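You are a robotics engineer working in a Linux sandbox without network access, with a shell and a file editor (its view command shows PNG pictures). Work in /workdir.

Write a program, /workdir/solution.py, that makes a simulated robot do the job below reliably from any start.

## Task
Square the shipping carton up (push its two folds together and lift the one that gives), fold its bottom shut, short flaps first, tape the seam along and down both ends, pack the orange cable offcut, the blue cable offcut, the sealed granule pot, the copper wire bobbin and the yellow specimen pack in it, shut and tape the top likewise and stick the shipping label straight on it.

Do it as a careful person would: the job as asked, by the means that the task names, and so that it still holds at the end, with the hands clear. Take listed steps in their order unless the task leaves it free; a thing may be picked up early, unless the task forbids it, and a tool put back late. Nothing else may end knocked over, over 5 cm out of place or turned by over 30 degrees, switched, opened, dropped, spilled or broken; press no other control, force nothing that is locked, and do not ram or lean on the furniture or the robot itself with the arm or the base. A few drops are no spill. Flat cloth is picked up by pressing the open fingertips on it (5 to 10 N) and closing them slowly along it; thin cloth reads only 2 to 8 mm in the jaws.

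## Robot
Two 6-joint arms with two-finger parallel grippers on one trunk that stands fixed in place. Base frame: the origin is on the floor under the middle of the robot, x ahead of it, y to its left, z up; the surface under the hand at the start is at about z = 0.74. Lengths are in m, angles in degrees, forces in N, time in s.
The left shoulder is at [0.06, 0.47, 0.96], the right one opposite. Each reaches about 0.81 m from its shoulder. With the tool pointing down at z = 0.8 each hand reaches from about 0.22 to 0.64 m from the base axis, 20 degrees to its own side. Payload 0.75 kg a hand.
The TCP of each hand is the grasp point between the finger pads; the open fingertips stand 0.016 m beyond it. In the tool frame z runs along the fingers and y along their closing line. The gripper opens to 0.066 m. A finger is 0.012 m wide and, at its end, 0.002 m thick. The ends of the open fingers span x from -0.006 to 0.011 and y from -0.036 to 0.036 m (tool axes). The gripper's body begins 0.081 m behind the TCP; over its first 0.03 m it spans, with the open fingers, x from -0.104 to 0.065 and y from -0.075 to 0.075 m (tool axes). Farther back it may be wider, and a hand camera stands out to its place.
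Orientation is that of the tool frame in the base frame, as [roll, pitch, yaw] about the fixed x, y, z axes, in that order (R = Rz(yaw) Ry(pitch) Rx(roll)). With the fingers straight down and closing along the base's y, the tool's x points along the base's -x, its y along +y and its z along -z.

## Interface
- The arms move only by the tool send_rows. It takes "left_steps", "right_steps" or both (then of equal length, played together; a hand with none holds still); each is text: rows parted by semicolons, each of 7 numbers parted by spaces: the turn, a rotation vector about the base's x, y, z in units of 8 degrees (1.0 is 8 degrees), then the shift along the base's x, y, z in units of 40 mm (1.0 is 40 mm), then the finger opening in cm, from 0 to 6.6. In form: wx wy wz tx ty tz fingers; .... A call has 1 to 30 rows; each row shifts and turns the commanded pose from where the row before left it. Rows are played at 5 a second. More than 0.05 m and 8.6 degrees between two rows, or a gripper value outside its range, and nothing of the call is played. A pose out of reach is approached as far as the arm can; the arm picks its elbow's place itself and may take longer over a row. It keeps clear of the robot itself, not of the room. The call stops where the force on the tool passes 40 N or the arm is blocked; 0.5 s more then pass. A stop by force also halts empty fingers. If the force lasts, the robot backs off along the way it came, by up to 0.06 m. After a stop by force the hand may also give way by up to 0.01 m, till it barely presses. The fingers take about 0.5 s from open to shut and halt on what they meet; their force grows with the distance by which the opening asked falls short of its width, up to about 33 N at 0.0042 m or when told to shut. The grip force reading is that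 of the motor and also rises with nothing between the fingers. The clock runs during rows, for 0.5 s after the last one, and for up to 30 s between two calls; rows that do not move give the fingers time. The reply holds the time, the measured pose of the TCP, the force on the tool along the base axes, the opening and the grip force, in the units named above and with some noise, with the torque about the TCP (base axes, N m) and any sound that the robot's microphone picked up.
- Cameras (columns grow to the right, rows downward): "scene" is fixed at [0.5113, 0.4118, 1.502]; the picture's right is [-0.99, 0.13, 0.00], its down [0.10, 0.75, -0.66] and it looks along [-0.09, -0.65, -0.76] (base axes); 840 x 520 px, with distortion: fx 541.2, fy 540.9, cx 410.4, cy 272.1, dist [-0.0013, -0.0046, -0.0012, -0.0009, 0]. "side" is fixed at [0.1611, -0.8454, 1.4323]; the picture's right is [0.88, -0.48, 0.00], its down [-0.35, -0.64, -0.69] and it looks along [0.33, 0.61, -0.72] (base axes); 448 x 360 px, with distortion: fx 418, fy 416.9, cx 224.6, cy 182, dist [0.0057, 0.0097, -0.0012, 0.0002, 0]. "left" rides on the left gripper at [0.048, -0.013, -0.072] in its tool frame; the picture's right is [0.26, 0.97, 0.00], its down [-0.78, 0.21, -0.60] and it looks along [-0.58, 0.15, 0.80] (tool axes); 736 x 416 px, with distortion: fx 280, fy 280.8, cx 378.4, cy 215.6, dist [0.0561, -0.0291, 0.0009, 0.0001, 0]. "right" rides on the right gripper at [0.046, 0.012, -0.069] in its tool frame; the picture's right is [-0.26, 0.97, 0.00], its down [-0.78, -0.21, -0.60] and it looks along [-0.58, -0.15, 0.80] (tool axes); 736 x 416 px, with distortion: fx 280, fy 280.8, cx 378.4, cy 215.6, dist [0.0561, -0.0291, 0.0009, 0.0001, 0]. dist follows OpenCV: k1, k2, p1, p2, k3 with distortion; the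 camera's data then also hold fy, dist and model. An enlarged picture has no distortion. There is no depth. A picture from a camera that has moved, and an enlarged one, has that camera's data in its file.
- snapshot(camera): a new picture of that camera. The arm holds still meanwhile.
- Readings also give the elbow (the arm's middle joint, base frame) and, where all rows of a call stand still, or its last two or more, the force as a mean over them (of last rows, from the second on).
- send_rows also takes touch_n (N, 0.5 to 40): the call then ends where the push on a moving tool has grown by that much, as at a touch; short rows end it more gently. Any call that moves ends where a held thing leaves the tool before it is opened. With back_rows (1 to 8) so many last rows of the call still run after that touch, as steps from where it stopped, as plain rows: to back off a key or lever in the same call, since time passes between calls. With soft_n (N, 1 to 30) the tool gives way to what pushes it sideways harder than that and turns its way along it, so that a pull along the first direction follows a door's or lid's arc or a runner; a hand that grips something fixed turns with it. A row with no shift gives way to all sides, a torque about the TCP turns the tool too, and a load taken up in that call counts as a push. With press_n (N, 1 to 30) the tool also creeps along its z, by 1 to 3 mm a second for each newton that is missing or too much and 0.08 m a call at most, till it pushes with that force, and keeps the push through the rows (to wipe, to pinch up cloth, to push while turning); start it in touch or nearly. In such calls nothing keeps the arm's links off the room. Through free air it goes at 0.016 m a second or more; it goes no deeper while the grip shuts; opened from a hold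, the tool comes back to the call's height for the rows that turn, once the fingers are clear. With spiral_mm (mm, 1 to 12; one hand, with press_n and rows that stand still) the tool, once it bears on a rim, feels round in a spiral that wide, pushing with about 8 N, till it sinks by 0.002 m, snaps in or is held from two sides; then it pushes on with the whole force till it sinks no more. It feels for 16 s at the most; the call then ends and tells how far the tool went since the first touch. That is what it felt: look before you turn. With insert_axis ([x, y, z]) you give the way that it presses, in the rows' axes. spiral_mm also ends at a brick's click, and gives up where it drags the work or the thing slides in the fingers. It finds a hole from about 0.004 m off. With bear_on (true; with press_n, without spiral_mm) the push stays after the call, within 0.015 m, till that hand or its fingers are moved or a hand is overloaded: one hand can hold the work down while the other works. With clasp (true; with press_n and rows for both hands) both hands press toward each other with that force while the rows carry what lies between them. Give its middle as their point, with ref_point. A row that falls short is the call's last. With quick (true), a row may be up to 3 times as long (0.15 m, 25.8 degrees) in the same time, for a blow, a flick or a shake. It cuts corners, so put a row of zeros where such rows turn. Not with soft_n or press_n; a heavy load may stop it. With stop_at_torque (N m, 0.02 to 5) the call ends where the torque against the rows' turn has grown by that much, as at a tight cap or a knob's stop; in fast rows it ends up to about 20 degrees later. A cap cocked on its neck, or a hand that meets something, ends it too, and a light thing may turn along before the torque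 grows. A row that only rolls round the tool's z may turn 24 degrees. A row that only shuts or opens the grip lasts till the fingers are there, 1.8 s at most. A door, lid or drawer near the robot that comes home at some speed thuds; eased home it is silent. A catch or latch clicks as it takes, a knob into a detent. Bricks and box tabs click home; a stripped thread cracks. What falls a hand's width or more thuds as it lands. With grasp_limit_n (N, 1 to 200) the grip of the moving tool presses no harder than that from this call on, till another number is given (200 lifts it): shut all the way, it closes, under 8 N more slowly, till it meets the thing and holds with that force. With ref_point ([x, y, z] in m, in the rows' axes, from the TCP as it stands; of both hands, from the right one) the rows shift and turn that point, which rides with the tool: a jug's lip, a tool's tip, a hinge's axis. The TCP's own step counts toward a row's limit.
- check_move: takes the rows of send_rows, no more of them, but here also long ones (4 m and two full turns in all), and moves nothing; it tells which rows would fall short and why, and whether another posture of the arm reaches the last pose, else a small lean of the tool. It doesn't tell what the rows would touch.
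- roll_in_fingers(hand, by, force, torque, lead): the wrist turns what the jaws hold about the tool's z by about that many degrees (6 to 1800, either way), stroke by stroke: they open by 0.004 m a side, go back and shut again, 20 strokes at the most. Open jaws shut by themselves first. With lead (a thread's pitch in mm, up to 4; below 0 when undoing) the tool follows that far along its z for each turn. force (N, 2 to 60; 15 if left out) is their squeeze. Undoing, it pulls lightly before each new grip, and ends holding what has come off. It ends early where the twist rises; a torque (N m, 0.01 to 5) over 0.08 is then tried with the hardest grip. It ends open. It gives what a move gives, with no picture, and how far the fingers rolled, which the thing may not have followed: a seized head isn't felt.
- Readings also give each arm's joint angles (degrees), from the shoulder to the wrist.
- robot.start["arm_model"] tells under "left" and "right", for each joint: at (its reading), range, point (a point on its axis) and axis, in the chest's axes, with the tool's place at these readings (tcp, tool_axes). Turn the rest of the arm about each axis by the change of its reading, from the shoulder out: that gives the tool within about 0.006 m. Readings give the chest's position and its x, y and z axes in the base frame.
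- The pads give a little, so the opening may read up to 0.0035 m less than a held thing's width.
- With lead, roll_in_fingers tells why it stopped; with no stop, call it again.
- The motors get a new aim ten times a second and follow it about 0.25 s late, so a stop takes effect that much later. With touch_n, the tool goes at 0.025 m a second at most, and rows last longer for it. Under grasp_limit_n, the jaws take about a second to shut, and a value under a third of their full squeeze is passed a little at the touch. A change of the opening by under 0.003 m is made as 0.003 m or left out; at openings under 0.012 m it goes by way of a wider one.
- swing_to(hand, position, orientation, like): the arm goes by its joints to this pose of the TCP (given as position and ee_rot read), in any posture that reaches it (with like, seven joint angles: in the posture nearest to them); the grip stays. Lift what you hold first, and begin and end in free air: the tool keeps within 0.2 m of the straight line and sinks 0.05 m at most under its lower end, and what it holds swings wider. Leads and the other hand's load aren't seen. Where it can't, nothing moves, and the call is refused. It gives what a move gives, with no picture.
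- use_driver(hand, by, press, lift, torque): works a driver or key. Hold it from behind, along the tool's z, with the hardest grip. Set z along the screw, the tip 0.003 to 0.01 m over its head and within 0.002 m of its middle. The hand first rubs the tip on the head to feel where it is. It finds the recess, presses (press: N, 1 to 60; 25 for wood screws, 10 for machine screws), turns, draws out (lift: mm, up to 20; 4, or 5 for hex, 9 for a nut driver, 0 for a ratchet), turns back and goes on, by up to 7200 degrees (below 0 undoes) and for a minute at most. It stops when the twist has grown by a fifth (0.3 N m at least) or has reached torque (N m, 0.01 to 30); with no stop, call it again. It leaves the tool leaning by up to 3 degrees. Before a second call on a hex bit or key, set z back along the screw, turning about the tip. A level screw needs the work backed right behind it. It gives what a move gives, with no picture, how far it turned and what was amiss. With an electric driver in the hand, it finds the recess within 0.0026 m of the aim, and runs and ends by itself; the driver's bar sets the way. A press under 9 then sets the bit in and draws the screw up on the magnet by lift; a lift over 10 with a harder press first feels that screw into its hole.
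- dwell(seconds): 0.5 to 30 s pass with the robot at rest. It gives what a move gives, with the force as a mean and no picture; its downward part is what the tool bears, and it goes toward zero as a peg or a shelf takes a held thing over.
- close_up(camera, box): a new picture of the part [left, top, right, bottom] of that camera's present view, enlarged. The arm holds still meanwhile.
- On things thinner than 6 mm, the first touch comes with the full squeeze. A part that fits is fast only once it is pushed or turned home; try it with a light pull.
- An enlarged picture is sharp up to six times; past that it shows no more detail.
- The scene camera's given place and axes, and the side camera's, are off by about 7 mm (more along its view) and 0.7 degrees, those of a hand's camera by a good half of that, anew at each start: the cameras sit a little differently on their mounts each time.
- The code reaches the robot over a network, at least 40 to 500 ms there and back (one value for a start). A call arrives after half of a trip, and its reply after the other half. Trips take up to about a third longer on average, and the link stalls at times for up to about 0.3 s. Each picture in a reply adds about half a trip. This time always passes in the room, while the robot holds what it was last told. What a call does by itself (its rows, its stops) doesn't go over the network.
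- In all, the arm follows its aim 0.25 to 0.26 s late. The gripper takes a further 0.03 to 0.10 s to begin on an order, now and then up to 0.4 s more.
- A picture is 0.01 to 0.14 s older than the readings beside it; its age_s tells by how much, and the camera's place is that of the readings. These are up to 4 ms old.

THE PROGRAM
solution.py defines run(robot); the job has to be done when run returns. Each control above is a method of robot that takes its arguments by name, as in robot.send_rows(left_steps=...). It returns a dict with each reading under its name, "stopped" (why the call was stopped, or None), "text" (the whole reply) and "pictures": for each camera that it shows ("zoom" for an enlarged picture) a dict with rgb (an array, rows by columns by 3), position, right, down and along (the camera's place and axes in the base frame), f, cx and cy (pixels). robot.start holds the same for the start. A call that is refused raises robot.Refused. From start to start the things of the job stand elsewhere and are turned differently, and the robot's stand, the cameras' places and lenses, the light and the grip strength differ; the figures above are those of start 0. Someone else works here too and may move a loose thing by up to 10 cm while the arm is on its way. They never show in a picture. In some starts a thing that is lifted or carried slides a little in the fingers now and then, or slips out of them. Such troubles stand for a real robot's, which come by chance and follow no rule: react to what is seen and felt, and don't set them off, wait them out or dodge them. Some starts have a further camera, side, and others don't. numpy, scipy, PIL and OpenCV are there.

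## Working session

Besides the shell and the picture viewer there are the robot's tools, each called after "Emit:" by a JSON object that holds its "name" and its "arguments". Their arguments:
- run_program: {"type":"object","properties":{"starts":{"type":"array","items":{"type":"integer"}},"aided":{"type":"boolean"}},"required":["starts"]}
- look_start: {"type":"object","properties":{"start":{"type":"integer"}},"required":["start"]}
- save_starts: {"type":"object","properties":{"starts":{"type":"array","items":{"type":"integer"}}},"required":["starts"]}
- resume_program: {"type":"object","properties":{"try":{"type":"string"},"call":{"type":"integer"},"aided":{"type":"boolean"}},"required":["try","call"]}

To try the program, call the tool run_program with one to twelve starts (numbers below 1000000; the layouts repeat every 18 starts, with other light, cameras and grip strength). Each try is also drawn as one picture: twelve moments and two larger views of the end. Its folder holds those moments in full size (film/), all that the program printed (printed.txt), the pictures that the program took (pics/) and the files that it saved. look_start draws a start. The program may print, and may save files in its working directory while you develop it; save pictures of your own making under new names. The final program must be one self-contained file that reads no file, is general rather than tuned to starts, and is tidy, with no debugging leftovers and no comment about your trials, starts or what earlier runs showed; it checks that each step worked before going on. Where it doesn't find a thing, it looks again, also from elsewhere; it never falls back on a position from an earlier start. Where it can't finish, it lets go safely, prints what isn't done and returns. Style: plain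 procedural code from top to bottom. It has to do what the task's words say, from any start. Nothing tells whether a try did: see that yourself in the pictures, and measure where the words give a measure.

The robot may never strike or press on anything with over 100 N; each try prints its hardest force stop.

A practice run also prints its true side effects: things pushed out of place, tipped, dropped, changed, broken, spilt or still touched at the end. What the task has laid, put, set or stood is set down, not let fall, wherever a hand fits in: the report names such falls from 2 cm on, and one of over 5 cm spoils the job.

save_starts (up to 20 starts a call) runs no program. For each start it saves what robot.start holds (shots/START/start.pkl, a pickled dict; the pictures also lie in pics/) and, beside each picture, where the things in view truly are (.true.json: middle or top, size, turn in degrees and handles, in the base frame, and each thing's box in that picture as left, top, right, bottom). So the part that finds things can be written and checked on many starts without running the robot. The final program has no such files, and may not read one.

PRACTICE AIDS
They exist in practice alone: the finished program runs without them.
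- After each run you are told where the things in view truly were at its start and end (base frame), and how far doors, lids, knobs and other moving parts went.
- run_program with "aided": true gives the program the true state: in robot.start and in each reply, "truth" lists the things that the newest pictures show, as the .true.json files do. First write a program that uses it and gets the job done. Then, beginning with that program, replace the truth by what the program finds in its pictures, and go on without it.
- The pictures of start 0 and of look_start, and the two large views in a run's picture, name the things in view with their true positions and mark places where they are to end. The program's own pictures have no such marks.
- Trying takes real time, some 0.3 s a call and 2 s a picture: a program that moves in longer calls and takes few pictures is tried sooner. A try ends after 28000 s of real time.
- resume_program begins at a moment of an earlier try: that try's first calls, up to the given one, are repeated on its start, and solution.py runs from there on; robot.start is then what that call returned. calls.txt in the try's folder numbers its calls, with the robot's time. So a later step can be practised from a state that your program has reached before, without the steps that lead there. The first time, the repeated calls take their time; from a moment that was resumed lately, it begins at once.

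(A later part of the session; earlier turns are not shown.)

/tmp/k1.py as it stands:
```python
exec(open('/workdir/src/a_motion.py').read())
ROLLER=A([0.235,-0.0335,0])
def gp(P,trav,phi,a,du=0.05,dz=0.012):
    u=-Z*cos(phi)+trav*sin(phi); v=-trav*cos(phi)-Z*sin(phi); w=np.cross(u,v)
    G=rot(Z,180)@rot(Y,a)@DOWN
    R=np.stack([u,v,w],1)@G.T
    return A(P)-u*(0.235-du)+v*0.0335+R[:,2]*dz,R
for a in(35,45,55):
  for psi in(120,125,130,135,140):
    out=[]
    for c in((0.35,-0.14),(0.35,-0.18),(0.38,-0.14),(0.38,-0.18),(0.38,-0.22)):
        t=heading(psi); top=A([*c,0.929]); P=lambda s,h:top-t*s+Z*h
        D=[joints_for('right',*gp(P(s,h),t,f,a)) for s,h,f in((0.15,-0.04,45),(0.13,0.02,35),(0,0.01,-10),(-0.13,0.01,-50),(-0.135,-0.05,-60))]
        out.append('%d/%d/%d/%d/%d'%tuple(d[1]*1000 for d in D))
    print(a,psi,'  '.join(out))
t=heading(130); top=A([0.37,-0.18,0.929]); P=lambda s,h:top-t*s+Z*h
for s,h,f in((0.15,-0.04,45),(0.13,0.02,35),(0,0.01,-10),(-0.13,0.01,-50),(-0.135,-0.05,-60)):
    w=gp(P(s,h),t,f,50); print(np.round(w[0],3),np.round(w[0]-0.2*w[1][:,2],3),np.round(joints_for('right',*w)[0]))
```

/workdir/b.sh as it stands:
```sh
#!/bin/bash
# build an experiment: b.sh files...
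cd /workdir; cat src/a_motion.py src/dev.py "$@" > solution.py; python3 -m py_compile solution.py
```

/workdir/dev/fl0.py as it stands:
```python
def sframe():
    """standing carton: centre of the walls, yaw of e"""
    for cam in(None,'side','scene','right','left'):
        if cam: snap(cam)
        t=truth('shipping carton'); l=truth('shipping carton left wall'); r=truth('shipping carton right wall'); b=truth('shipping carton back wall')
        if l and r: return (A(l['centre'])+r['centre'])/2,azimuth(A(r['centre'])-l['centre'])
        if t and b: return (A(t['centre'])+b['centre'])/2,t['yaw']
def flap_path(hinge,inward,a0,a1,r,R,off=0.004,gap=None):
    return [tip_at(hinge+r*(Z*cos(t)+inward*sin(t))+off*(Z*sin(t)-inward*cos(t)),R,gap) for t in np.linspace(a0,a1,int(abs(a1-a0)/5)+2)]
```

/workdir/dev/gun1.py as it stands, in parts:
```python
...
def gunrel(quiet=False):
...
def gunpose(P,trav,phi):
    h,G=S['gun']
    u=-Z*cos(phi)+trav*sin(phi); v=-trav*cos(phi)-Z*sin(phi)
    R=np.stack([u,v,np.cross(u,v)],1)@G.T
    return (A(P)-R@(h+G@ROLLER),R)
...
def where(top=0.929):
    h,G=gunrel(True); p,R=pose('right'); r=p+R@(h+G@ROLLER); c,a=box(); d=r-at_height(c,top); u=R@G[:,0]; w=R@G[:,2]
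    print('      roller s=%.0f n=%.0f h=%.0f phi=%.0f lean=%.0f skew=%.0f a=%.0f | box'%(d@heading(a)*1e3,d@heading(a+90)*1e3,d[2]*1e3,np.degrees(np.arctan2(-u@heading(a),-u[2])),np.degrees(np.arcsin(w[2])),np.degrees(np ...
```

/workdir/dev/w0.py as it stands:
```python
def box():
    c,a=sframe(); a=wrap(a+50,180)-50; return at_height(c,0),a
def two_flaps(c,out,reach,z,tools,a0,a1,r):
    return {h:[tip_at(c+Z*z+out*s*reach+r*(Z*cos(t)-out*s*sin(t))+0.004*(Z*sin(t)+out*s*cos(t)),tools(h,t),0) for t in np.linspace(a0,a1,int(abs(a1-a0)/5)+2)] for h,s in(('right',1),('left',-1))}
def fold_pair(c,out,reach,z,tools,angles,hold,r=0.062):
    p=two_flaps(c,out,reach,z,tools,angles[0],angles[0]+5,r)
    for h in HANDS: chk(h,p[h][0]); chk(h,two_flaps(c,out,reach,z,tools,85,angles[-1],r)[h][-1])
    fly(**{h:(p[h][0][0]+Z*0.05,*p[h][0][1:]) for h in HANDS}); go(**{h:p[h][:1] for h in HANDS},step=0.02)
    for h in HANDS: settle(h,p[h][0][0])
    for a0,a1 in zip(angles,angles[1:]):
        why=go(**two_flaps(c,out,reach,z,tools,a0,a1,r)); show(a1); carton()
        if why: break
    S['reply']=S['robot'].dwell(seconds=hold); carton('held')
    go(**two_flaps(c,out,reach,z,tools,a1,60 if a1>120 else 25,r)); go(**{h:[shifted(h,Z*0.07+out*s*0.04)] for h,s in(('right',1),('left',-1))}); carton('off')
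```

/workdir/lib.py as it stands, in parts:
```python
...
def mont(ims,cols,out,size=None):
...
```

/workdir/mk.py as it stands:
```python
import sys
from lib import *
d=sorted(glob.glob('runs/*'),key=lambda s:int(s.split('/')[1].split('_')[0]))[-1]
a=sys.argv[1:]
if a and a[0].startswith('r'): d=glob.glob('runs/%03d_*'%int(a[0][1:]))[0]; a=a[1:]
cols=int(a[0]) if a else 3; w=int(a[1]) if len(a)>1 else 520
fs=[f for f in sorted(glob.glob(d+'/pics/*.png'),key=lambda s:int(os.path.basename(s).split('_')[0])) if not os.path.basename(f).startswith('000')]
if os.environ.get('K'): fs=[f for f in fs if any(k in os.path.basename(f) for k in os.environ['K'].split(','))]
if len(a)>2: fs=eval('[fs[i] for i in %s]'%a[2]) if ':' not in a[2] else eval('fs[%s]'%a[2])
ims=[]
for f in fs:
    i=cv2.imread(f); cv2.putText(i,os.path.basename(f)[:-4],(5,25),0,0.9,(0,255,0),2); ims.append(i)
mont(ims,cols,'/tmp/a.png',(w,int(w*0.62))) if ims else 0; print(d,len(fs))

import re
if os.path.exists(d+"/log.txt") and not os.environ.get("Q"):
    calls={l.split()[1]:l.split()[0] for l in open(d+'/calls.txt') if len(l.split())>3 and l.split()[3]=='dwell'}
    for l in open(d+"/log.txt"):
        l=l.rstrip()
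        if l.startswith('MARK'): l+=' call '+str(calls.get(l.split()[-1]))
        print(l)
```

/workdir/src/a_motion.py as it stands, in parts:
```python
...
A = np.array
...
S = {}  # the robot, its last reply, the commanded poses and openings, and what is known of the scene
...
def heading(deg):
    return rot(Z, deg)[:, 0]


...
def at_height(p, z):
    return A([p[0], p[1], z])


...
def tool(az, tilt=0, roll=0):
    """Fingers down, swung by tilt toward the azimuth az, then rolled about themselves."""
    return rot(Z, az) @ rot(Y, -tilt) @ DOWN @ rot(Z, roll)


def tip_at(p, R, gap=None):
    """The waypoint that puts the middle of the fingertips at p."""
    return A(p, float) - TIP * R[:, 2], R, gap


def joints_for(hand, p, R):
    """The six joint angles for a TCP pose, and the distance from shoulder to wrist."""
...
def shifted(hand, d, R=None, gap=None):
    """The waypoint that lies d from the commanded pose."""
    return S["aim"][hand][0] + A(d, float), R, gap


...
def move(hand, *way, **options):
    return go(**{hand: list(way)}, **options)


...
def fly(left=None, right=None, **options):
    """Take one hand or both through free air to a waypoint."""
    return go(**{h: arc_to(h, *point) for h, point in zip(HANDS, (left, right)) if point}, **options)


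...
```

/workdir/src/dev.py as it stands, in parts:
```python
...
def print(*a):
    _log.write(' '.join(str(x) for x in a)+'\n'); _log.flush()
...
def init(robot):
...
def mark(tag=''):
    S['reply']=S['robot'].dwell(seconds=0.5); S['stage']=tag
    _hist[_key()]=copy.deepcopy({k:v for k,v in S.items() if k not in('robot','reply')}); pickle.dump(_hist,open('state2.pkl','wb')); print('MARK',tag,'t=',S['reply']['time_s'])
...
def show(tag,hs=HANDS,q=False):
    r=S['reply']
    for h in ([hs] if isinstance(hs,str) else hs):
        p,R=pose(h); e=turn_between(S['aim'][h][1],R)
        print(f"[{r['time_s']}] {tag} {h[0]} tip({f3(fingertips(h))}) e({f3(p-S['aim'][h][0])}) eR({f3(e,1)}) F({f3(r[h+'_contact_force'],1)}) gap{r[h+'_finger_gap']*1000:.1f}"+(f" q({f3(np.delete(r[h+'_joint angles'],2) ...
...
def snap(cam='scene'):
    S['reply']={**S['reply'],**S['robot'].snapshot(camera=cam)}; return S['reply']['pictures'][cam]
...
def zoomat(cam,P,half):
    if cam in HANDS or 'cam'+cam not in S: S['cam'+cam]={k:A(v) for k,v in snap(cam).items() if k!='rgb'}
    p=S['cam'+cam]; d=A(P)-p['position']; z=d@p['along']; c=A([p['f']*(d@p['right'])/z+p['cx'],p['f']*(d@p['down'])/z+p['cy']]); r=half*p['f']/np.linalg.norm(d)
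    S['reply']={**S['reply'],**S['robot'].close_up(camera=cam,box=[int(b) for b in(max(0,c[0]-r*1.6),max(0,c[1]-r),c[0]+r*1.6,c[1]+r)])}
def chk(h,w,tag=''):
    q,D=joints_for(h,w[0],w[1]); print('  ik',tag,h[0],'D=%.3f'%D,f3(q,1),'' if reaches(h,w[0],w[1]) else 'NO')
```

View /tmp/a.png

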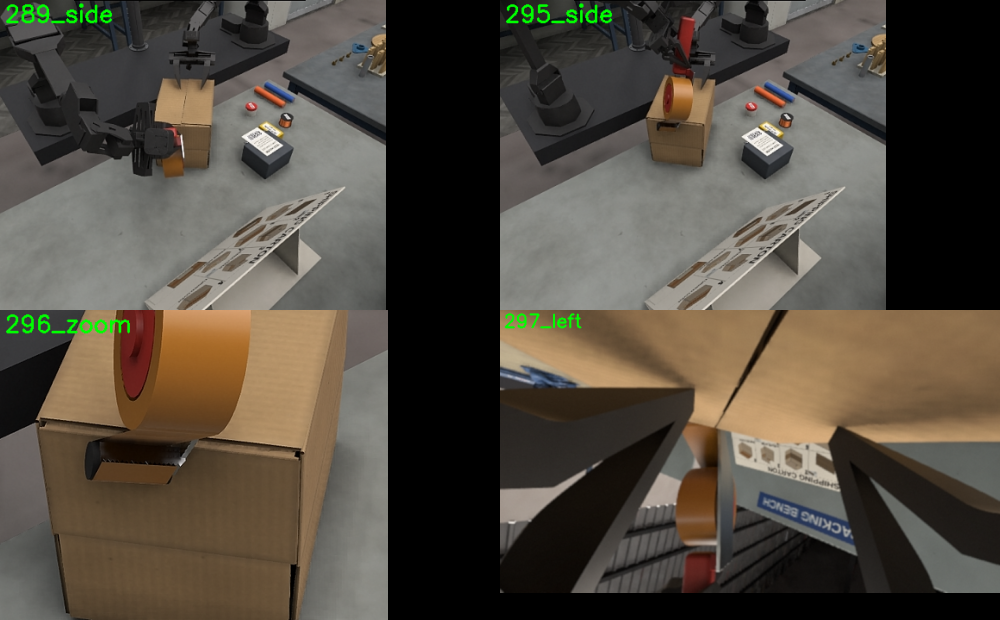

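```bash
cd /workdir; for r in 025 026 027 028 031; do echo "== $r"; cut -c1-150 runs/${r}*/log.txt | grep -v '^  ik' | head -40; ls runs/${r}*/pics | grep png | tr '\n' ' '; done
```

```text
== 025
resumed 024_start14 0.0003 yawed
[ 0.4175 -0.1635  0.876 ] -176.4677054161091
[358.6] 30 l tip(429 -94 991) e(15 10 8) eR(3 0 1) F(-9 24 1) gap0.0
[358.6] 30 r tip(433 -231 989) e(12 -9 6) eR(1 -1 -1) F(-6 -15 3) gap0.0
   T  C(424 -77 876) yaw-180 tilt90 W=90 bb=20 fb=17 lb=82 rb=86
[360.8] 60 l tip(453 -104 989) e(37 24 28) eR(2 -2 3) F(-10 36 10) gap0.0
[360.8] 60 r tip(451 -228 985) e(30 -30 23) eR(2 -3 -4) F(-4 -31 18) gap0.0
   T  C(448 -81 876) yaw177 tilt90 W=90 bb=27 fb=21 lb=83 rb=86 ft=-1
[363.0] 90 l tip(432 -134 952) e(16 5 21) eR(1 -1 1) F(3 2 9) gap0.0
[363.0] 90 r tip(434 -187 946) e(15 0 15) eR(2 -2 0) F(4 -2 9) gap0.0
   T  C(430 -75 876) yaw177 tilt90 W=90 bb=77 fb=75 lb=89 rb=89
[364.7] 105 l tip(425 -139 938) e(9 -1 23) eR(1 -1 0) F(2 -4 10) gap0.0
[364.7] 105 r tip(433 -185 934) e(13 3 18) eR(3 -2 1) F(2 0 11) gap0.0
   T  C(428 -75 876) yaw177 tilt90 W=90 bb=90 fb=90 lb=90 rb=90
[366.3] 120 l tip(423 -139 938) e(7 -6 38) eR(-1 -2 0) F(6 -11 17) gap0.0
[366.3] 120 r tip(433 -183 934) e(13 10 34) eR(4 -3 1) F(-2 1 23) gap0.0
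   T  C(428 -73 876) yaw177 tilt90 W=90 bb=90 fb=90 lb=90 rb=90 ft=1
   T held C(428 -73 876) yaw177 tilt90 W=90 bb=90 fb=90 lb=92 rb=92 bt=-1
MARK pressed t= 378.2
   T back C(426 -71 876) yaw177 tilt90 W=88 bb=53 fb=53 lb=89 rb=89 ft=2
   T off C(426 -71 876) yaw177 tilt90 W=88 bb=53 fb=53 lb=89 rb=89 ft=2
MARK longs t= 385.8
[393.3] at r tip(412 -652 751) e(3 5 5) eR(1 -1 1) F(-6 3 4) gap49.8
[402.8] up r tip(418 -651 935) e(4 5 -13) eR(2 1 1) F(0 0 -10) gap21.8
   G a=40.0 side=1.3 h 27 -6 -27 roller 609 -648 931
   T  C(426 -71 876) yaw177 tilt90 W=88 bb=53 fb=53 lb=89 rb=89 ft=2
MARK gun t= 403.9
188_side.png 202_side.png 207_side.png 210_right.png == 026
resumed 025_start14 0.0006 gun
[ 0.4185 -0.158   0.876 ] 176.70265363297895
[415.5] hold l tip(365 -159 936) e(6 -5 29) eR(1 -1 0) F(2 -8 13) gap65.9
   T  C(426 -71 876) yaw177 tilt90 W=88 bb=90 fb=90 lb=90 rb=90
MARK holding t= 416.6
  STOP right hand out of reach, approached as far as the arm can: row 19 (row 19: the arm is stretched; short by 0.004 m and 1.0 degrees)
   G a=39.1 side=7.3 h 41 3 -36 roller 639 -221 966
[434.2] out r tip(571 -152 1055) e(4 0 -25) eR(-1 1 0) F(2 1 -9) gap21.8
   G a=38.3 side=3.1 h 24 -4 -19 roller 554 -168 859
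   T  C(426 -71 876) yaw177 tilt90 W=88 bb=90 fb=90 lb=90 rb=90
MARK outside t= 435.7
[438.9] wall r tip(544 -155 1065) e(9 -4 -16) eR(-1 -1 0) F(19 3 -2) gap22.5
   G a=38.8 side=7.7 h 22 -6 -18 roller 552 -171 866
   T  C(426 -70 876) yaw177 tilt90 W=88 bb=90 fb=90 lb=90 rb=90
[441.6] up1 r tip(542 -153 1092) e(8 -2 -14) eR(-1 -1 0) F(1 -2 -9) gap22.7
   G a=39.0 side=8.3 h 22 -7 -19 roller 553 -167 894
[444.4] up2 r tip(539 -152 1129) e(4 -1 -2) eR(0 -1 0) F(-7 -3 -9) gap22.8
   G a=39.2 side=8.7 h 22 -8 -19 roller 551 -163 931
   heard: rip, rip
[449.4] top r tip(485 -149 1127) e(10 -1 -3) eR(-1 -3 0) F(17 4 3) gap24.4
   G a=39.6 side=13.3 h 22 -9 -19 roller 520 -161 933
   T  C(394 -67 876) yaw178 tilt90 W=88 bb=90 fb=90 lb=90 rb=90
MARK ontop t= 450.7
time_s: 450.7
left_position: [0.357, -0.151, 0.9464]
left_ee_rot: [178.3, 48.4, 138.7]
left_contact_force: [0.4, 0.6, 11.9]
left_mean force: [-0.1, -0.26, 11.27]
left_moment: [0.03, -0.06, 0.03]
left_finger_gap: 0.0659
left_grip_force: 0.0
left_joint angles: [71.0, 47.0, 0.0, 51.1, -34.9, 43.8, 47.7]
left_elbow: [0.144, 0.224, 1.1211]
right_position: [0.4826, -0.1612, 1.1374]
right_ee_rot: [169.3, -50.7, 95.6]
right_contact_force: [15.6, 4.2, 1.6]
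right_mean force: [16.13, 3.73, 1.93]
right_moment: [0.0, -0.8, 0.07]
right_finger_gap: 0.0244
right_grip_force: 20.5
219_side.png 234_side.png 235_zoom.png 239_zoom.png 241_zoom.png 243_zoom.png == 027
resumed 026_start14 0.0004 ontop
   heard: rip
[455.2] down wall r tip(514 -142 1085) e(-2 1 6) eR(0 -2 0) F(-10 -5 -8) gap24.4
   G a=39.2 side=12.9 h 20 -9 -18 roller 524 -155 885
   T  C(394 -67 876) yaw178 tilt90 W=88 bb=90 fb=90 lb=90 rb=90
   heard: rip
[459.1] up wall r tip(514 -141 1141) e(-2 1 9) eR(0 -1 0) F(-12 -4 -9) gap21.7
   G a=41.8 side=3.7 h 19 -4 -18 roller 489 -143 941
   T  C(394 -67 876) yaw178 tilt90 W=88 bb=90 fb=90 lb=90 rb=90
[462.1] top r tip(481 -138 1141) e(0 3 23) eR(2 -3 0) F(9 2 15) gap21.8
   G a=38.8 side=3.4 h 21 -4 -19 roller 478 -145 941
   T  C(394 -67 876) yaw178 tilt90 W=88 bb=90 fb=90 lb=90 rb=90
   heard: rip, rip, rip
[466.6] top2 r tip(411 -137 1141) e(-1 2 26) eR(2 -4 0) F(8 2 13) gap21.8
   G a=38.6 side=3.8 h 21 -4 -19 roller 412 -145 941
   T  C(394 -67 876) yaw178 tilt90 W=88 bb=90 fb=90 lb=90 rb=90
   T left off C(394 -67 876) yaw178 tilt90 W=88 bb=90 fb=90 lb=90 rb=90 ft=2
MARK half t= 469.7
   heard: rip, rip, rip
[481.6] top3 r tip(205 -130 1108) e(-3 4 13) eR(0 -2 1) F(3 6 3) gap22.5
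   G a=39.9 side=7.6 h 31 -6 -24 roller 292 -140 941
   T  C(394 -67 876) yaw178 tilt90 W=88 bb=90 fb=90 lb=90 rb=90 ft=1
   heard: rip
[488.1] hold l tip(424 -160 938) e(6 -6 34) eR(0 -2 0) F(6 -12 16) gap65.9
MARK end t= 489.2
  STOP right hand out of reach, approached as far as the arm can: row 11 (row 11: joint 6 at its end (1 is at the shoulder); short by 0.006 m and 1.0 
[492.0] corner r tip(171 -130 1093) e(0 0 0) eR(0 0 0) F(2 6 -2) gap21.8
   G a=27.3 side=2.6 h 40 -6 -20 roller 254 -183 934
   T  C(394 -70 876) yaw178 tilt90 W=88 bb=90 fb=90 lb=90 rb=90
  STOP right hand out of reach, approached as far as the arm can: row 2 (row 2: joint 6 at its end (1 is at the shoulder); short by 0.006 m and 1.0 de
[493.1] corner2 r tip(169 -130 1091) e(0 0 0) eR(0 0 0) F(1 6 2) gap21.8
   G a=27.1 side=2.8 h 40 -7 -20 roller 255 -184 935
   T  C(394 -70 876) yaw178 tilt90 W=88 bb=90 fb=90 lb=90 rb=90
  STOP right hand out of reach, approached as far as the arm can: row 2 (row 2: joint 6 at its end (1 is at the shoulder); short by 0.005 m and 1.0 de
[494.1] wall r tip(167 -131 1089) e(0 0 0) eR(0 0 0) F(-2 6 2) gap21.8
   G a=27.5 side=2.5 h 40 -6 -20 roller 254 -181 932
   T  C(394 -70 876) yaw178 tilt90 W=88 bb=90 fb=90 lb=90 rb=90
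MARK walled t= 495.6
[498.9] tilt r tip(185 -138 1050) e(1 -4 5) eR(1 0 -1) F(-1 -2 0) gap21.8
   G a=27.3 side=2.1 h 38 -6 -19 roller 238 -190 876
247_side.png 249_zoom.png 251_zoom.png 254_zoom.png 260_zoom.png 267_zoom.png 268_scene.png 271_zoom.png 272_scene.png 274_zoom.png 275_scene.png == 028
resumed 023_start14 0.0003 shorts
  STOP right hand out of reach, approached as far as the arm can: row 2 (row 2: the arm is stretched; short by 0.013 m and 0.0 degrees)
   T free C(327 -221 876) yaw-38 tilt90 W=88 bb=1 fb=-1 lb=82 rb=86
MARK yawed t= 345.6
[ 0.3815 -0.1545  0.    ] -37.668884613714084
[358.3] 90 l tip(340 -120 937) e(4 -1 11) eR(2 0 0) F(0 -3 5) gap0.0
[358.3] 90 r tip(443 -196 968) e(14 -7 41) eR(3 -5 -2) F(14 -3 33) gap2.9
   T  C(347 -332 878) yaw-36 tilt91 W=90 bb=7 fb=-1 lb=81 rb=86 lt=4
[361.1] 135 l tip(331 -107 876) e(7 2 -5) eR(3 1 0) F(4 -10 1) gap0.0
[361.1] 135 r tip(445 -188 935) e(4 10 53) eR(5 -5 -1) F(-1 1 35) gap3.4
   T  C(347 -329 881) yaw-36 tilt92 W=89 bb=9 lb=81 rb=86 bt=2 lt=4
   T held C(347 -329 881) yaw-36 tilt92 W=89 bb=8 lb=81 rb=86 bt=2 lt=4
   T off C(382 -365 971) yaw-35 tilt86 W=91 bb=-3 fb=-1 lb=81 rb=86 bt=-1
MARK shorts t= 393.8
[ 0.432 -0.293  0.   ] -35.647020749906744
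  STOP left hand out of reach, approached as far as the arm can: row 5 (row 5: the arm is stretched; short by 0.004 m and 0.0 degrees)
  STOP left hand out of reach, approached as far as the arm can: row 1 (row 1: the arm is stretched; short by 0.01 m and 2.0 degrees)
  STOP left hand out of reach, approached as far as the arm can: row 2 (row 2: the arm is stretched; short by 0.006 m and 0.0 degrees)
  STOP left hand out of reach, approached as far as the arm can: row 1 (row 1: the arm is stretched; short by 0.022 m and 4.0 degrees)
[404.6] 30 l tip(395 -106 1052) e(0 0 0) eR(0 0 0) F(-1 0 2) gap0.0
[404.6] 30 r tip(360 -391 990) e(2 0 4) eR(0 0 0) F(8 -1 0) gap2.7
   T  C(206 -440 899) yaw-71 tilt79 W=92 bb=-5 fb=-1 lb=81 rb=86 bt=-1
   T held C(205 -440 898) yaw-71 tilt79 W=92 bb=-5 fb=-1 lb=81 rb=86 bt=-1
  STOP left hand out of reach, approached as far as the arm can: row 1 (row 1: the arm is stretched; short by 0.034 m and 5.0 degrees)
  STOP left hand out of reach, approached as far as the arm can: row 1 (row 1: the arm is stretched; short by 0.018 m and 0.0 degrees)
   T off C(198 -420 920) yaw-77 tilt81 W=92 bb=-4 fb=-1 lb=81 rb=86 bt=-1
MARK longs t= 413.2
[423.2] at r tip(403 -655 754) e(-6 3 9) eR(-1 1 -1) F(-5 2 3) gap49.6
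[432.8] up r tip(409 -655 938) e(-4 2 -10) eR(0 3 -1) F(0 0 -10) gap21.8
   G a=64.2 side=-0.7 h 10 -5 -20 roller 585 -666 839
  STOP left hand out of reach, approached as far as the arm can: row 1 (row 1: the arm is stretched; short by 0.005 m and 0.0 degrees)
  STOP left hand out of reach, approached as far as the arm can: row 1 (row 1: the arm is stretched; short by 0.003 m and 0.0 degrees)
[436.9] hold l tip(259 -243 973) e(0 0 0) eR(0 0 0) F(0 0 1) gap65.9
   T  C(208 -411 871) yaw-84 tilt88 W=88 bb=1 fb=-1 lb=81 rb=85 lt=4
MARK holding t= 438.2
173_side.png 197_side.png 211_side.png 216_right.png 223_right.png 226_left.png 228_side.png == 031
resumed 030_start14 0.0003 holding
260_side.png 264_side.png 
```

```bash
cd /workdir; python3 -c "
from lib import *
mont(['runs/026_start14/pics/%d_zoom.png'%i for i in (241,243)]+['runs/027_start14/pics/%d_zoom.png'%i for i in (249,251,254,260)],3,'/tmp/a.png',(480,360))
"
```

```text
(no output)
```

View /tmp/a.png

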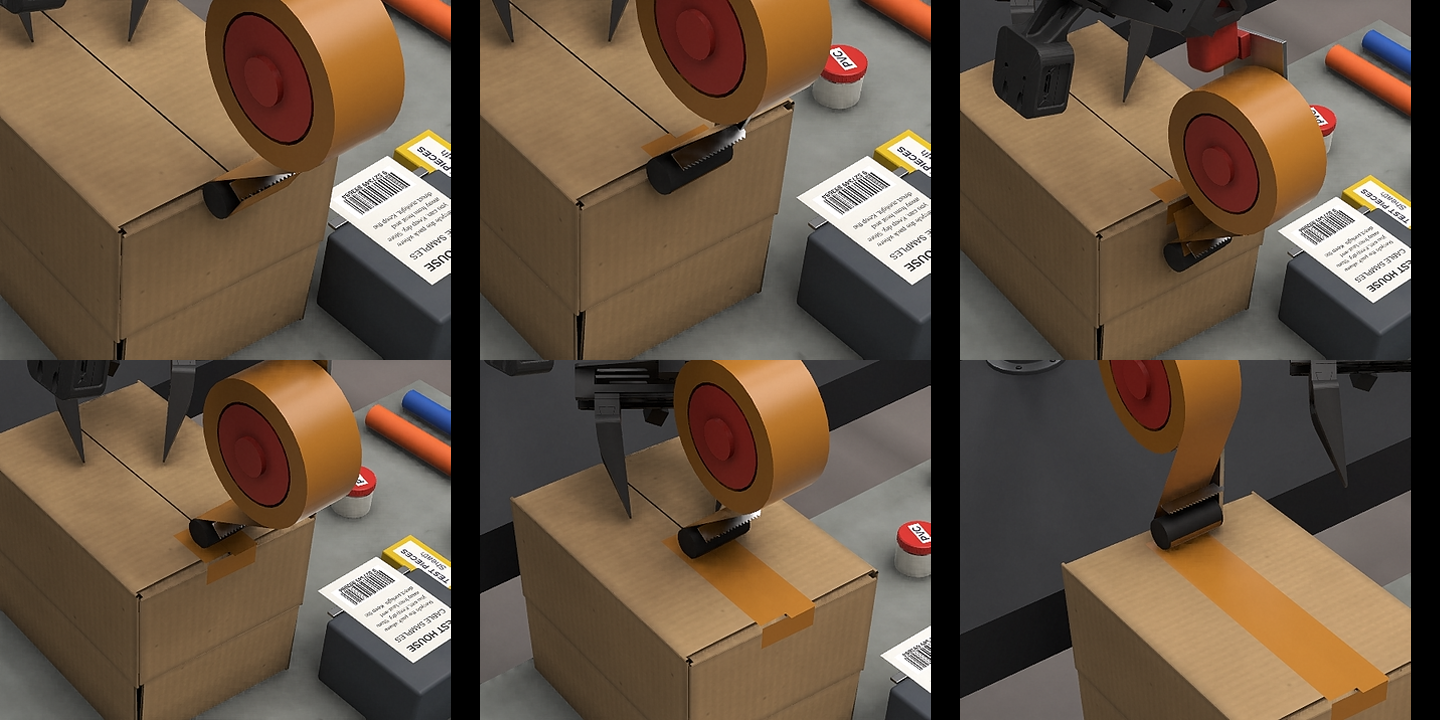

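```bash
cd /workdir; cat > /tmp/k2.py <<'E'
exec(open('/tmp/k1.py').read().split('for a in')[0])
t=heading(137); top=A([0.35,-0.154,0.929]); P=lambda s,h:top-t*s+Z*h
for f in(60,70,80,90):
  print(f,[(s,round(joints_for('right',*gp(P(s,-0.035),t,f,48))[1],3)) for s in(0.145,0.12,0.10)],np.round(joints_for('right',*gp(P(0.12,-0.035),t,f,48))[0]))
for f in(-60,-70,-80,-90,-100):
  print(f,[(s,round(joints_for('right',*gp(P(s,-0.035),t,f,48))[1],3)) for s in(-0.145,-0.12,-0.10)],np.round(joints_for('right',*gp(P(-0.12,-0.035),t,f,48))[0]),np.round(gp(P(-0.12,-0.035),t,f,48)[0],3))
E
python3 /tmp/k2.py
cat > dev/e26.py <<'E'
def run(robot):
    init(robot); snap('side')
    c,a=box(); top=at_height(c,0.929); e=heading(a); n=heading(a+90); tr=-e; P=lambda s,h:top+e*s+Z*h
    def roll(tag,s,h,phi,step=0.004,pic=None,**k):
        w=gunpose(P(s,h)+S.get('off',0),tr,phi); why=move('right',w,step=step,turn=2,hold=1,**k); print(tag); where()
        if pic: zoomat(pic,P(0.11,-0.02),0.08)
    roll('tilt',0.138,-0.04,66)
    for s in(0.12,0.11,0.10,0.09): roll('wall',s,-0.04,70+(0.12-s)*200)
    zoomat('side',P(0.11,-0.02),0.08); mark('pressed')
    roll('up',0.09,-0.015,76); roll('up2',0.095,0.01,72); roll('back',0.15,0.04,45,pic='side')
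E
./b.sh dev/fl0.py dev/gun1.py dev/w0.py dev/e26.py
```

```text
60 [(0.145, np.float64(0.538)), (0.12, np.float64(0.518)), (0.1, np.float64(0.502))] [ -7.  40.  74.  67.  88. -46.]
70 [(0.145, np.float64(0.549)), (0.12, np.float64(0.529)), (0.1, np.float64(0.513))] [ -8.  48.  70.  72.  93. -44.]
80 [(0.145, np.float64(0.558)), (0.12, np.float64(0.538)), (0.1, np.float64(0.521))] [ -9.  56.  66.  77.  97. -41.]
90 [(0.145, np.float64(0.565)), (0.12, np.float64(0.544)), (0.1, np.float64(0.528))] [ -8.  64.  63.  82. 101. -38.]
-60 [(-0.145, np.float64(0.527)), (-0.12, np.float64(0.508)), (-0.1, np.float64(0.493))] [ 99.  32.  77. -68.  88.  41.] [0.168 0.026 1.011]
-70 [(-0.145, np.float64(0.541)), (-0.12, np.float64(0.521)), (-0.1, np.float64(0.505))] [101.  40.  73. -72.  93.  38.] [0.155 0.039 0.986]
-80 [(-0.145, np.float64(0.553)), (-0.12, np.float64(0.533)), (-0.1, np.float64(0.516))] [102.  48.  68. -78.  98.  35.] [0.145 0.048 0.958]
-90 [(-0.145, np.float64(0.563)), (-0.12, np.float64(0.542)), (-0.1, np.float64(0.525))] [103.  56.  64. -83. 102.  31.] [0.139 0.054 0.928]
-100 [(-0.145, np.float64(0.57)), (-0.12, np.float64(0.549)), (-0.1, np.float64(0.533))] [103.  63.  61. -88. 105.  27.] [0.137 0.056 0.896]
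```

Emit:
{"name": "resume_program", "arguments": {"try": "035_start14", "call": 230, "aided": true}}

```text
start 14: the program ran to its end; ended at 567 s after 14 calls; force stops 0; side effects: ship carton back bottom is still touched; ship carton front bottom is still touched; ship gun is still touched; picture: runs/036_start14/film.png
truly, at the start (base frame, m): shipping carton middle [0.44, -0.215, 0.742], turned -90.0 degrees; orange cable offcut middle [0.375, -0.04, 0.754], turned 0.0 degrees; shipping carton inside top [0.395, -0.215, 0.828], turned -90.0 degrees; blue cable offcut middle [0.375, 0.02, 0.752], turned 0.0 degrees; sealed granule pot middle [0.378, 0.122, 0.76], turned 159.0 degrees; copper wire bobbin middle [0.504, 0.208, 0.758], turned 161.0 degrees; yellow specimen pack middle [0.51, 0.115, 0.754], turned -90.0 degrees; shipping label middle [0.56, 0.0, 0.815], turned -90.0 degrees; shipping carton front bottom flap middle [0.346, -0.215, 0.742], turned to 0.0 degrees (shut 90.0, open 0.0); shipping carton left bottom flap middle [0.35, -0.18, 0.749], turned to 0.0 degrees (shut 90.0, open 0.0); shipping carton back bottom flap middle [0.346, -0.385, 0.752], turned to 0.0 degrees (shut 90.0, open 0.0); shipping carton left wall middle [0.44, -0.18, 0.749], turned to 2.0 degrees (shut 90.0, open 0.0); shipping carton back wall middle [0.44, -0.385, 0.752], turned to 178.0 degrees (shut 90.0, open 0.0); shipping carton right bottom flap middle [0.35, -0.42, 0.745], turned to -0.0 degrees (shut 90.0, open 0.0); shipping carton right wall middle [0.44, -0.42, 0.745], turned to 2.0 degrees (shut 90.0, open 0.0); shipping carton front top flap middle [0.534, -0.215, 0.742], turned to 0.0 degrees (shut 90.0, open 0.0)
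truly, at the end (base frame, m): shipping carton middle [0.263, -0.21, 0.876], turned -51.0 degrees; orange cable offcut middle [0.359, 0.279, 0.754], turned 1.0 degrees; shipping carton inside top [0.331, -0.156, 0.921], turned -51.0 degrees; blue cable offcut middle [0.36, 0.339, 0.752], turned 0.0 degrees; sealed granule pot middle [0.377, 0.148, 0.76], turned 165.0 degrees; copper wire bobbin middle [0.504, 0.208, 0.758], turned 161.0 degrees; yellow specimen pack middle [0.51, 0.115, 0.754], turned -90.0 degrees; shipping label middle [0.56, 0.0, 0.815], turned -90.0 degrees; shipping carton left bottom flap middle [0.281, -0.092, 0.922], turned to 91.0 degrees (shut 90.0, open 0.0); shipping carton back bottom flap middle [0.362, -0.126, 0.927], turned to 90.3 degrees (shut 90.0, open 0.0); red tape gun middle [0.563, -0.362, 1.024], turned 160.0 degrees; shipping carton front bottom flap middle [0.297, -0.183, 0.927], turned to 90.4 degrees (shut 90.0, open 0.0); shipping carton back wall middle [0.396, -0.099, 0.876], turned to 88.6 degrees (shut 90.0, open 0.0); shipping carton right bottom flap middle [0.378, -0.217, 0.921], turned to 92.4 degrees (shut 90.0, open 0.0); shipping carton left top flap middle [0.256, -0.061, 0.786], turned to 3.7 degrees (shut 90.0, open 0.0); shipping carton back top flap middle [0.395, -0.1, 0.783], turned to 2.1 degrees (shut 90.0, open 0.0)
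truly, parts that move: shipping carton front bottom flap turns from 90 (shut) to 0 (open) degrees: 0 at the start, 0 to 90.4 on the way, 90.4 at the end; shipping carton left bottom flap turns from 90 (shut) to 0 (open) degrees: 0 at the start, 0 to 91.6 on the way, 91 at the end; shipping carton back bottom flap turns from 90 (shut) to 0 (open) degrees: 0 at the start, 0 to 90.4 on the way, 90.3 at the end; shipping carton left wall turns from 90 (shut) to 0 (open) degrees: 2 at the start, 2 to 92.1 on the way, 91.5 at the end; shipping carton back wall turns from 90 (shut) to 0 (open) degrees: 178 at the start, 88.5 to 178 on the way, 88.6 at the end; shipping carton right bottom flap turns from 90 (shut) to 0 (open) degrees: -0 at the start, -0 to 92.8 on the way, 92.4 at the end; shipping carton right wall turns from 90 (shut) to 0 (open) degrees: 2 at the start, 2 to 92.1 on the way, 91.4 at the end; shipping carton front top flap turns from 90 (shut) to 0 (open) degrees: 0 at the start, 0 to 0 on the way, 0 at the end
```

```bash
cd /workdir; K=zoom python3 mk.py 2 500 -2:
```

```text
runs/036_start14 2
resumed 035_start14 0.0005 outside
tilt
      roller s=138 n=-1 h=-39 phi=65 lean=1 skew=-0 a=49 | box 350 -154 -43 | e -3 0 -10 F -11 -8 -2 M -7 -41 -15 gap 21.8
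    ~ rip
wall
      roller s=136 n=-1 h=-41 phi=68 lean=1 skew=1 a=47 | box 348 -154 -44 | e 10 -6 -7 F 13 3 -2 M 0 -45 27 gap 22.0
wall
      roller s=137 n=3 h=-44 phi=69 lean=2 skew=10 a=42 | box 336 -154 -49 | e 12 -5 -7 F 12 3 -1 M -1 -48 21 gap 22.1
wall
      roller s=139 n=-29 h=-45 phi=70 lean=5 skew=26 a=30 | box 330 -154 -51 | e 3 -3 -10 F 8 4 -4 M 9 -30 39 gap 22.5
wall
      roller s=139 n=-47 h=-42 phi=72 lean=5 skew=32 a=23 | box 330 -154 -51 | e 3 -3 -9 F 6 4 -4 M 15 -20 31 gap 22.5
MARK pressed t= 554.4 call 239
up
      roller s=141 n=-51 h=-34 phi=72 lean=6 skew=33 a=22 | box 330 -154 -51 | e 1 -2 -29 F 8 6 -10 M 18 -57 7 gap 22.5
up2
      roller s=141 n=-48 h=-3 phi=69 lean=7 skew=32 a=23 | box 330 -154 -51 | e -2 -2 -29 F 0 1 -10 M 28 -24 -16 gap 22.8
    ~ snap
back
      roller s=184 n=-7 h=33 phi=42 lean=12 skew=19 a=33 | box 330 -154 -51 | e 6 6 -31 F 1 1 -8 M 31 -14 -14 gap 22.5
```

View /tmp/a.png

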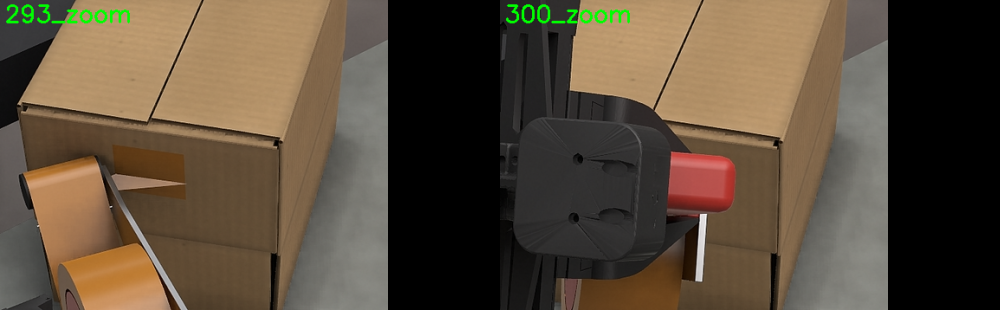

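```bash
cd /workdir; cat > dev/e27.py <<'E'
def run(robot):
    init(robot); snap('side')
    c,a=box(); top=at_height(c,0.929); e=heading(a); n=heading(a+90); tr=-e; P=lambda s,h:top+e*s+Z*h
    def roll(tag,s,h,phi,step=0.004,pic=None,**k):
        w=gunpose(P(s,h)+S.get('off',0),tr,phi); why=move('right',w,step=step,turn=2,hold=1,**k); print(tag,s,h,phi); where()
        if pic: zoomat(pic,P(0.11,-0.02),0.08)
    roll('tilt',0.15,-0.05,66)
    for s in(0.134,0.130,0.126,0.123,0.120): roll('wall',s,-0.05,68,step=0.002)
    zoomat('side',P(0.11,-0.02),0.08); mark('pressed')
    roll('up',0.12,-0.02,68,pic='side'); roll('up2',0.12,0.005,68); roll('edge',0.118,0.02,55); roll('edge',0.108,0.01,35,pic='side'); roll('top',0.09,-0.01,10); roll('top',0.03,-0.012,-10,pic='side'); mark('top')
E
./b.sh dev/fl0.py dev/gun1.py dev/w0.py dev/e27.py
```

```text
(no output)
```

Emit:
{"name": "resume_program", "arguments": {"try": "035_start14", "call": 230, "aided": true}}

```text
start 14: the program ran to its end; ended at 585 s after 21 calls; force stops 0; side effects: ship carton back bottom is still touched; ship carton front bottom is still touched; ship gun is still touched; picture: runs/037_start14/film.png
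truly, at the start (base frame, m): shipping carton middle [0.44, -0.215, 0.742], turned -90.0 degrees; orange cable offcut middle [0.375, -0.04, 0.754], turned 0.0 degrees; shipping carton inside top [0.395, -0.215, 0.828], turned -90.0 degrees; blue cable offcut middle [0.375, 0.02, 0.752], turned 0.0 degrees; sealed granule pot middle [0.378, 0.122, 0.76], turned 159.0 degrees; copper wire bobbin middle [0.504, 0.208, 0.758], turned 161.0 degrees; yellow specimen pack middle [0.51, 0.115, 0.754], turned -90.0 degrees; shipping label middle [0.56, 0.0, 0.815], turned -90.0 degrees; shipping carton front bottom flap middle [0.346, -0.215, 0.742], turned to 0.0 degrees (shut 90.0, open 0.0); shipping carton left bottom flap middle [0.35, -0.18, 0.749], turned to 0.0 degrees (shut 90.0, open 0.0); shipping carton back bottom flap middle [0.346, -0.385, 0.752], turned to 0.0 degrees (shut 90.0, open 0.0); shipping carton left wall middle [0.44, -0.18, 0.749], turned to 2.0 degrees (shut 90.0, open 0.0); shipping carton back wall middle [0.44, -0.385, 0.752], turned to 178.0 degrees (shut 90.0, open 0.0); shipping carton right bottom flap middle [0.35, -0.42, 0.745], turned to -0.0 degrees (shut 90.0, open 0.0); shipping carton right wall middle [0.44, -0.42, 0.745], turned to 2.0 degrees (shut 90.0, open 0.0); shipping carton front top flap middle [0.534, -0.215, 0.742], turned to 0.0 degrees (shut 90.0, open 0.0)
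truly, at the end (base frame, m): shipping carton middle [0.287, -0.217, 0.876], turned -44.0 degrees; orange cable offcut middle [0.359, 0.279, 0.754], turned 1.0 degrees; shipping carton inside top [0.348, -0.155, 0.921], turned -44.0 degrees; blue cable offcut middle [0.36, 0.339, 0.752], turned 0.0 degrees; sealed granule pot middle [0.377, 0.148, 0.76], turned 165.0 degrees; copper wire bobbin middle [0.504, 0.208, 0.758], turned 161.0 degrees; yellow specimen pack middle [0.51, 0.115, 0.754], turned -90.0 degrees; shipping label middle [0.56, 0.0, 0.815], turned -90.0 degrees; shipping carton left bottom flap middle [0.291, -0.098, 0.922], turned to 91.2 degrees (shut 90.0, open 0.0); shipping carton back bottom flap middle [0.376, -0.121, 0.927], turned to 90.3 degrees (shut 90.0, open 0.0); red tape gun middle [0.38, -0.192, 1.084], turned -109.0 degrees; shipping carton front bottom flap middle [0.317, -0.186, 0.927], turned to 90.4 degrees (shut 90.0, open 0.0); shipping carton left wall middle [0.259, -0.068, 0.876], turned to 91.3 degrees (shut 90.0, open 0.0); shipping carton back wall middle [0.406, -0.09, 0.876], turned to 88.7 degrees (shut 90.0, open 0.0); shipping carton right bottom flap middle [0.402, -0.209, 0.921], turned to 92.3 degrees (shut 90.0, open 0.0); shipping carton left top flap middle [0.261, -0.07, 0.786], turned to 3.7 degrees (shut 90.0, open 0.0)
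truly, parts that move: shipping carton front bottom flap turns from 90 (shut) to 0 (open) degrees: 0 at the start, 0 to 90.4 on the way, 90.4 at the end; shipping carton left bottom flap turns from 90 (shut) to 0 (open) degrees: 0 at the start, 0 to 91.2 on the way, 91.2 at the end; shipping carton back bottom flap turns from 90 (shut) to 0 (open) degrees: 0 at the start, 0 to 90.3 on the way, 90.3 at the end; shipping carton left wall turns from 90 (shut) to 0 (open) degrees: 2 at the start, 2 to 91.5 on the way, 91.3 at the end; shipping carton back wall turns from 90 (shut) to 0 (open) degrees: 178 at the start, 88.5 to 178 on the way, 88.7 at the end; shipping carton right bottom flap turns from 90 (shut) to 0 (open) degrees: -0 at the start, -0 to 92.4 on the way, 92.3 at the end; shipping carton right wall turns from 90 (shut) to 0 (open) degrees: 2 at the start, 2 to 2 on the way, 2 at the end; shipping carton front top flap turns from 90 (shut) to 0 (open) degrees: 0 at the start, 0 to 0 on the way, 0 at the end
```

```bash
cd /workdir; K=zoom python3 mk.py 4 380 -4:
```

```text
runs/037_start14 4
resumed 035_start14 0.0005 outside
tilt 0.15 -0.05 66
      roller s=149 n=-2 h=-48 phi=65 lean=1 skew=-0 a=49 | box 350 -154 -43 | e -3 -1 -9 F -15 -8 -3 M 1 -46 -16 gap 21.8
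wall 0.134 -0.05 68
      roller s=137 n=-6 h=-55 phi=68 lean=2 skew=-0 a=48 | box 350 -154 -43 | e 1 -3 -19 F 12 6 -6 M -2 -30 27 gap 21.8
wall 0.13 -0.05 68
      roller s=136 n=-5 h=-60 phi=68 lean=2 skew=-1 a=48 | box 350 -154 -43 | e 5 -5 -26 F 19 9 -6 M -3 -32 29 gap 21.8
wall 0.126 -0.05 68
      roller s=136 n=-5 h=-62 phi=68 lean=2 skew=1 a=47 | box 348 -154 -44 | e 7 -7 -26 F 21 9 -8 M -2 -40 28 gap 21.8
wall 0.123 -0.05 68
      roller s=136 n=-5 h=-61 phi=68 lean=2 skew=1 a=47 | box 348 -154 -44 | e 9 -7 -25 F 21 9 -8 M -2 -38 30 gap 21.8
wall 0.12 -0.05 68
      roller s=136 n=-6 h=-63 phi=67 lean=2 skew=1 a=46 | box 347 -154 -44 | e 10 -8 -24 F 22 8 -8 M 1 -45 23 gap 22.0
MARK pressed t= 556.2 call 240
    ~ rip
up 0.12 -0.02 68
      roller s=136 n=-7 h=-51 phi=64 lean=2 skew=2 a=46 | box 347 -154 -44 | e 8 -6 -31 F 6 1 -10 M 5 -93 -21 gap 23.0
    ~ rip
up2 0.12 0.005 68
      roller s=137 n=-9 h=-29 phi=63 lean=3 skew=3 a=45 | box 347 -154 -44 | e 7 -5 -32 F 9 3 -9 M 1 -83 -12 gap 23.0
    ~ rip
edge 0.118 0.02 55
      roller s=136 n=-11 h=-1 phi=51 lean=4 skew=4 a=44 | box 347 -154 -44 | e 5 0 -27 F 9 6 -6 M 15 -10 15 gap 23.1
edge 0.108 0.01 35
      roller s=133 n=-10 h=3 phi=31 lean=4 skew=3 a=45 | box 347 -154 -44 | e 9 1 -19 F 11 9 0 M 2 11 19 gap 23.0
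top 0.09 -0.01 10
      roller s=131 n=-15 h=5 phi=3 lean=6 skew=3 a=43 | box 347 -154 -44 | e 13 0 -5 F 11 7 5 M -8 -51 25 gap 23.0
    ~ snap
top 0.03 -0.012 -10
      roller s=18 n=-40 h=13 phi=-7 lean=14 skew=-1 a=36 | box 347 -154 -44 | e 1 4 -11 F 0 4 -5 M 31 20 2 gap 21.8
MARK top t= 585.0 call 251
```

View /tmp/a.png

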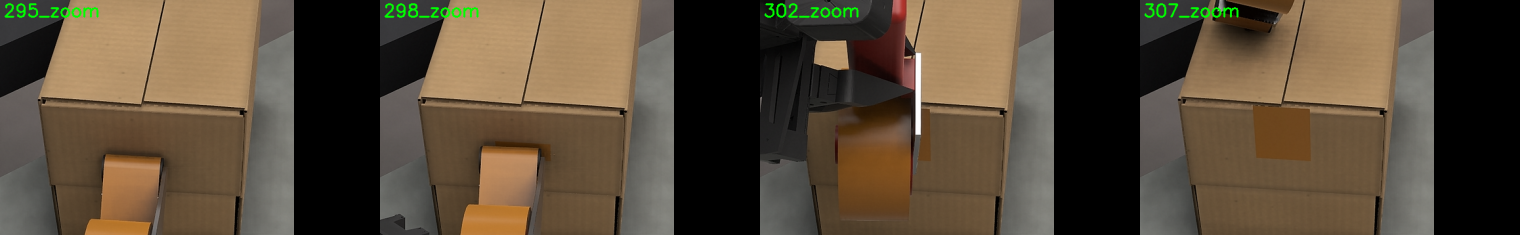

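```bash
cd /workdir; cat > dev/e28.py <<'E'
def run(robot):
    init(robot); snap('side')
    c,a=box(); top=at_height(c,0.929); e=heading(a); n=heading(a+90); tr=-e; P=lambda s,h:top+e*s+Z*h
    def roll(tag,s,h,phi,step=0.004,pic=None,**k):
        w=gunpose(P(s,h)+S.get('off',0),tr,phi); why=move('right',w,step=step,turn=2,hold=1,**k); print(tag,s,h,phi); where()
        if pic: zoomat(pic,P(0.0,-0.02),0.12)
    roll('tilt',0.15,-0.04,72)
    roll('wall',0.125,-0.04,74,step=0.002)
    roll('up',0.125,0.025,74); roll('clear',0.135,0.05,55); roll('over',0.115,0.05,0); mark('over')
    S['gun']=gunrel(); S['off']=S['off']*Z
    roll('land',0.112,-0.025,0); roll('top',0.04,-0.025,0,pic='side'); snap('left')
    move('left',shifted('left',Z*0.07),shifted('left',Z*0.10+n*0.16)); mark('half')
    roll('top2',-0.04,-0.025,0); roll('top3',-0.118,-0.025,-5,pic='side'); roll('lift',-0.125,0.03,-10); roll('turn',-0.145,0.02,-80); mark('turned')
    w=tip_at(P(-0.01,0.05),tool(-90,48),0); chk('left',w); fly(left=(w[0]+n*0.06,*w[1:])); move('left',w); move('left',tip_at(P(-0.01,-0.032),w[1]),step=0.005); show('hold','left'); snap('side'); S['gun']=gunrel(); mark('end')
    roll('down',-0.145,-0.015,-82); roll('wall',-0.12,-0.015,-84,step=0.002); roll('wall',-0.12,-0.06,-84); snap('scene'); mark('walled')
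    roll('tip',-0.13,-0.06,-35); roll('away',-0.18,0.0,-35); roll('away',-0.18,0.08,-20); snap('scene'); zoomat('scene',P(-0.1,-0.02),0.1)
E
./b.sh dev/fl0.py dev/gun1.py dev/w0.py dev/e28.py
```

```text
(no output)
```

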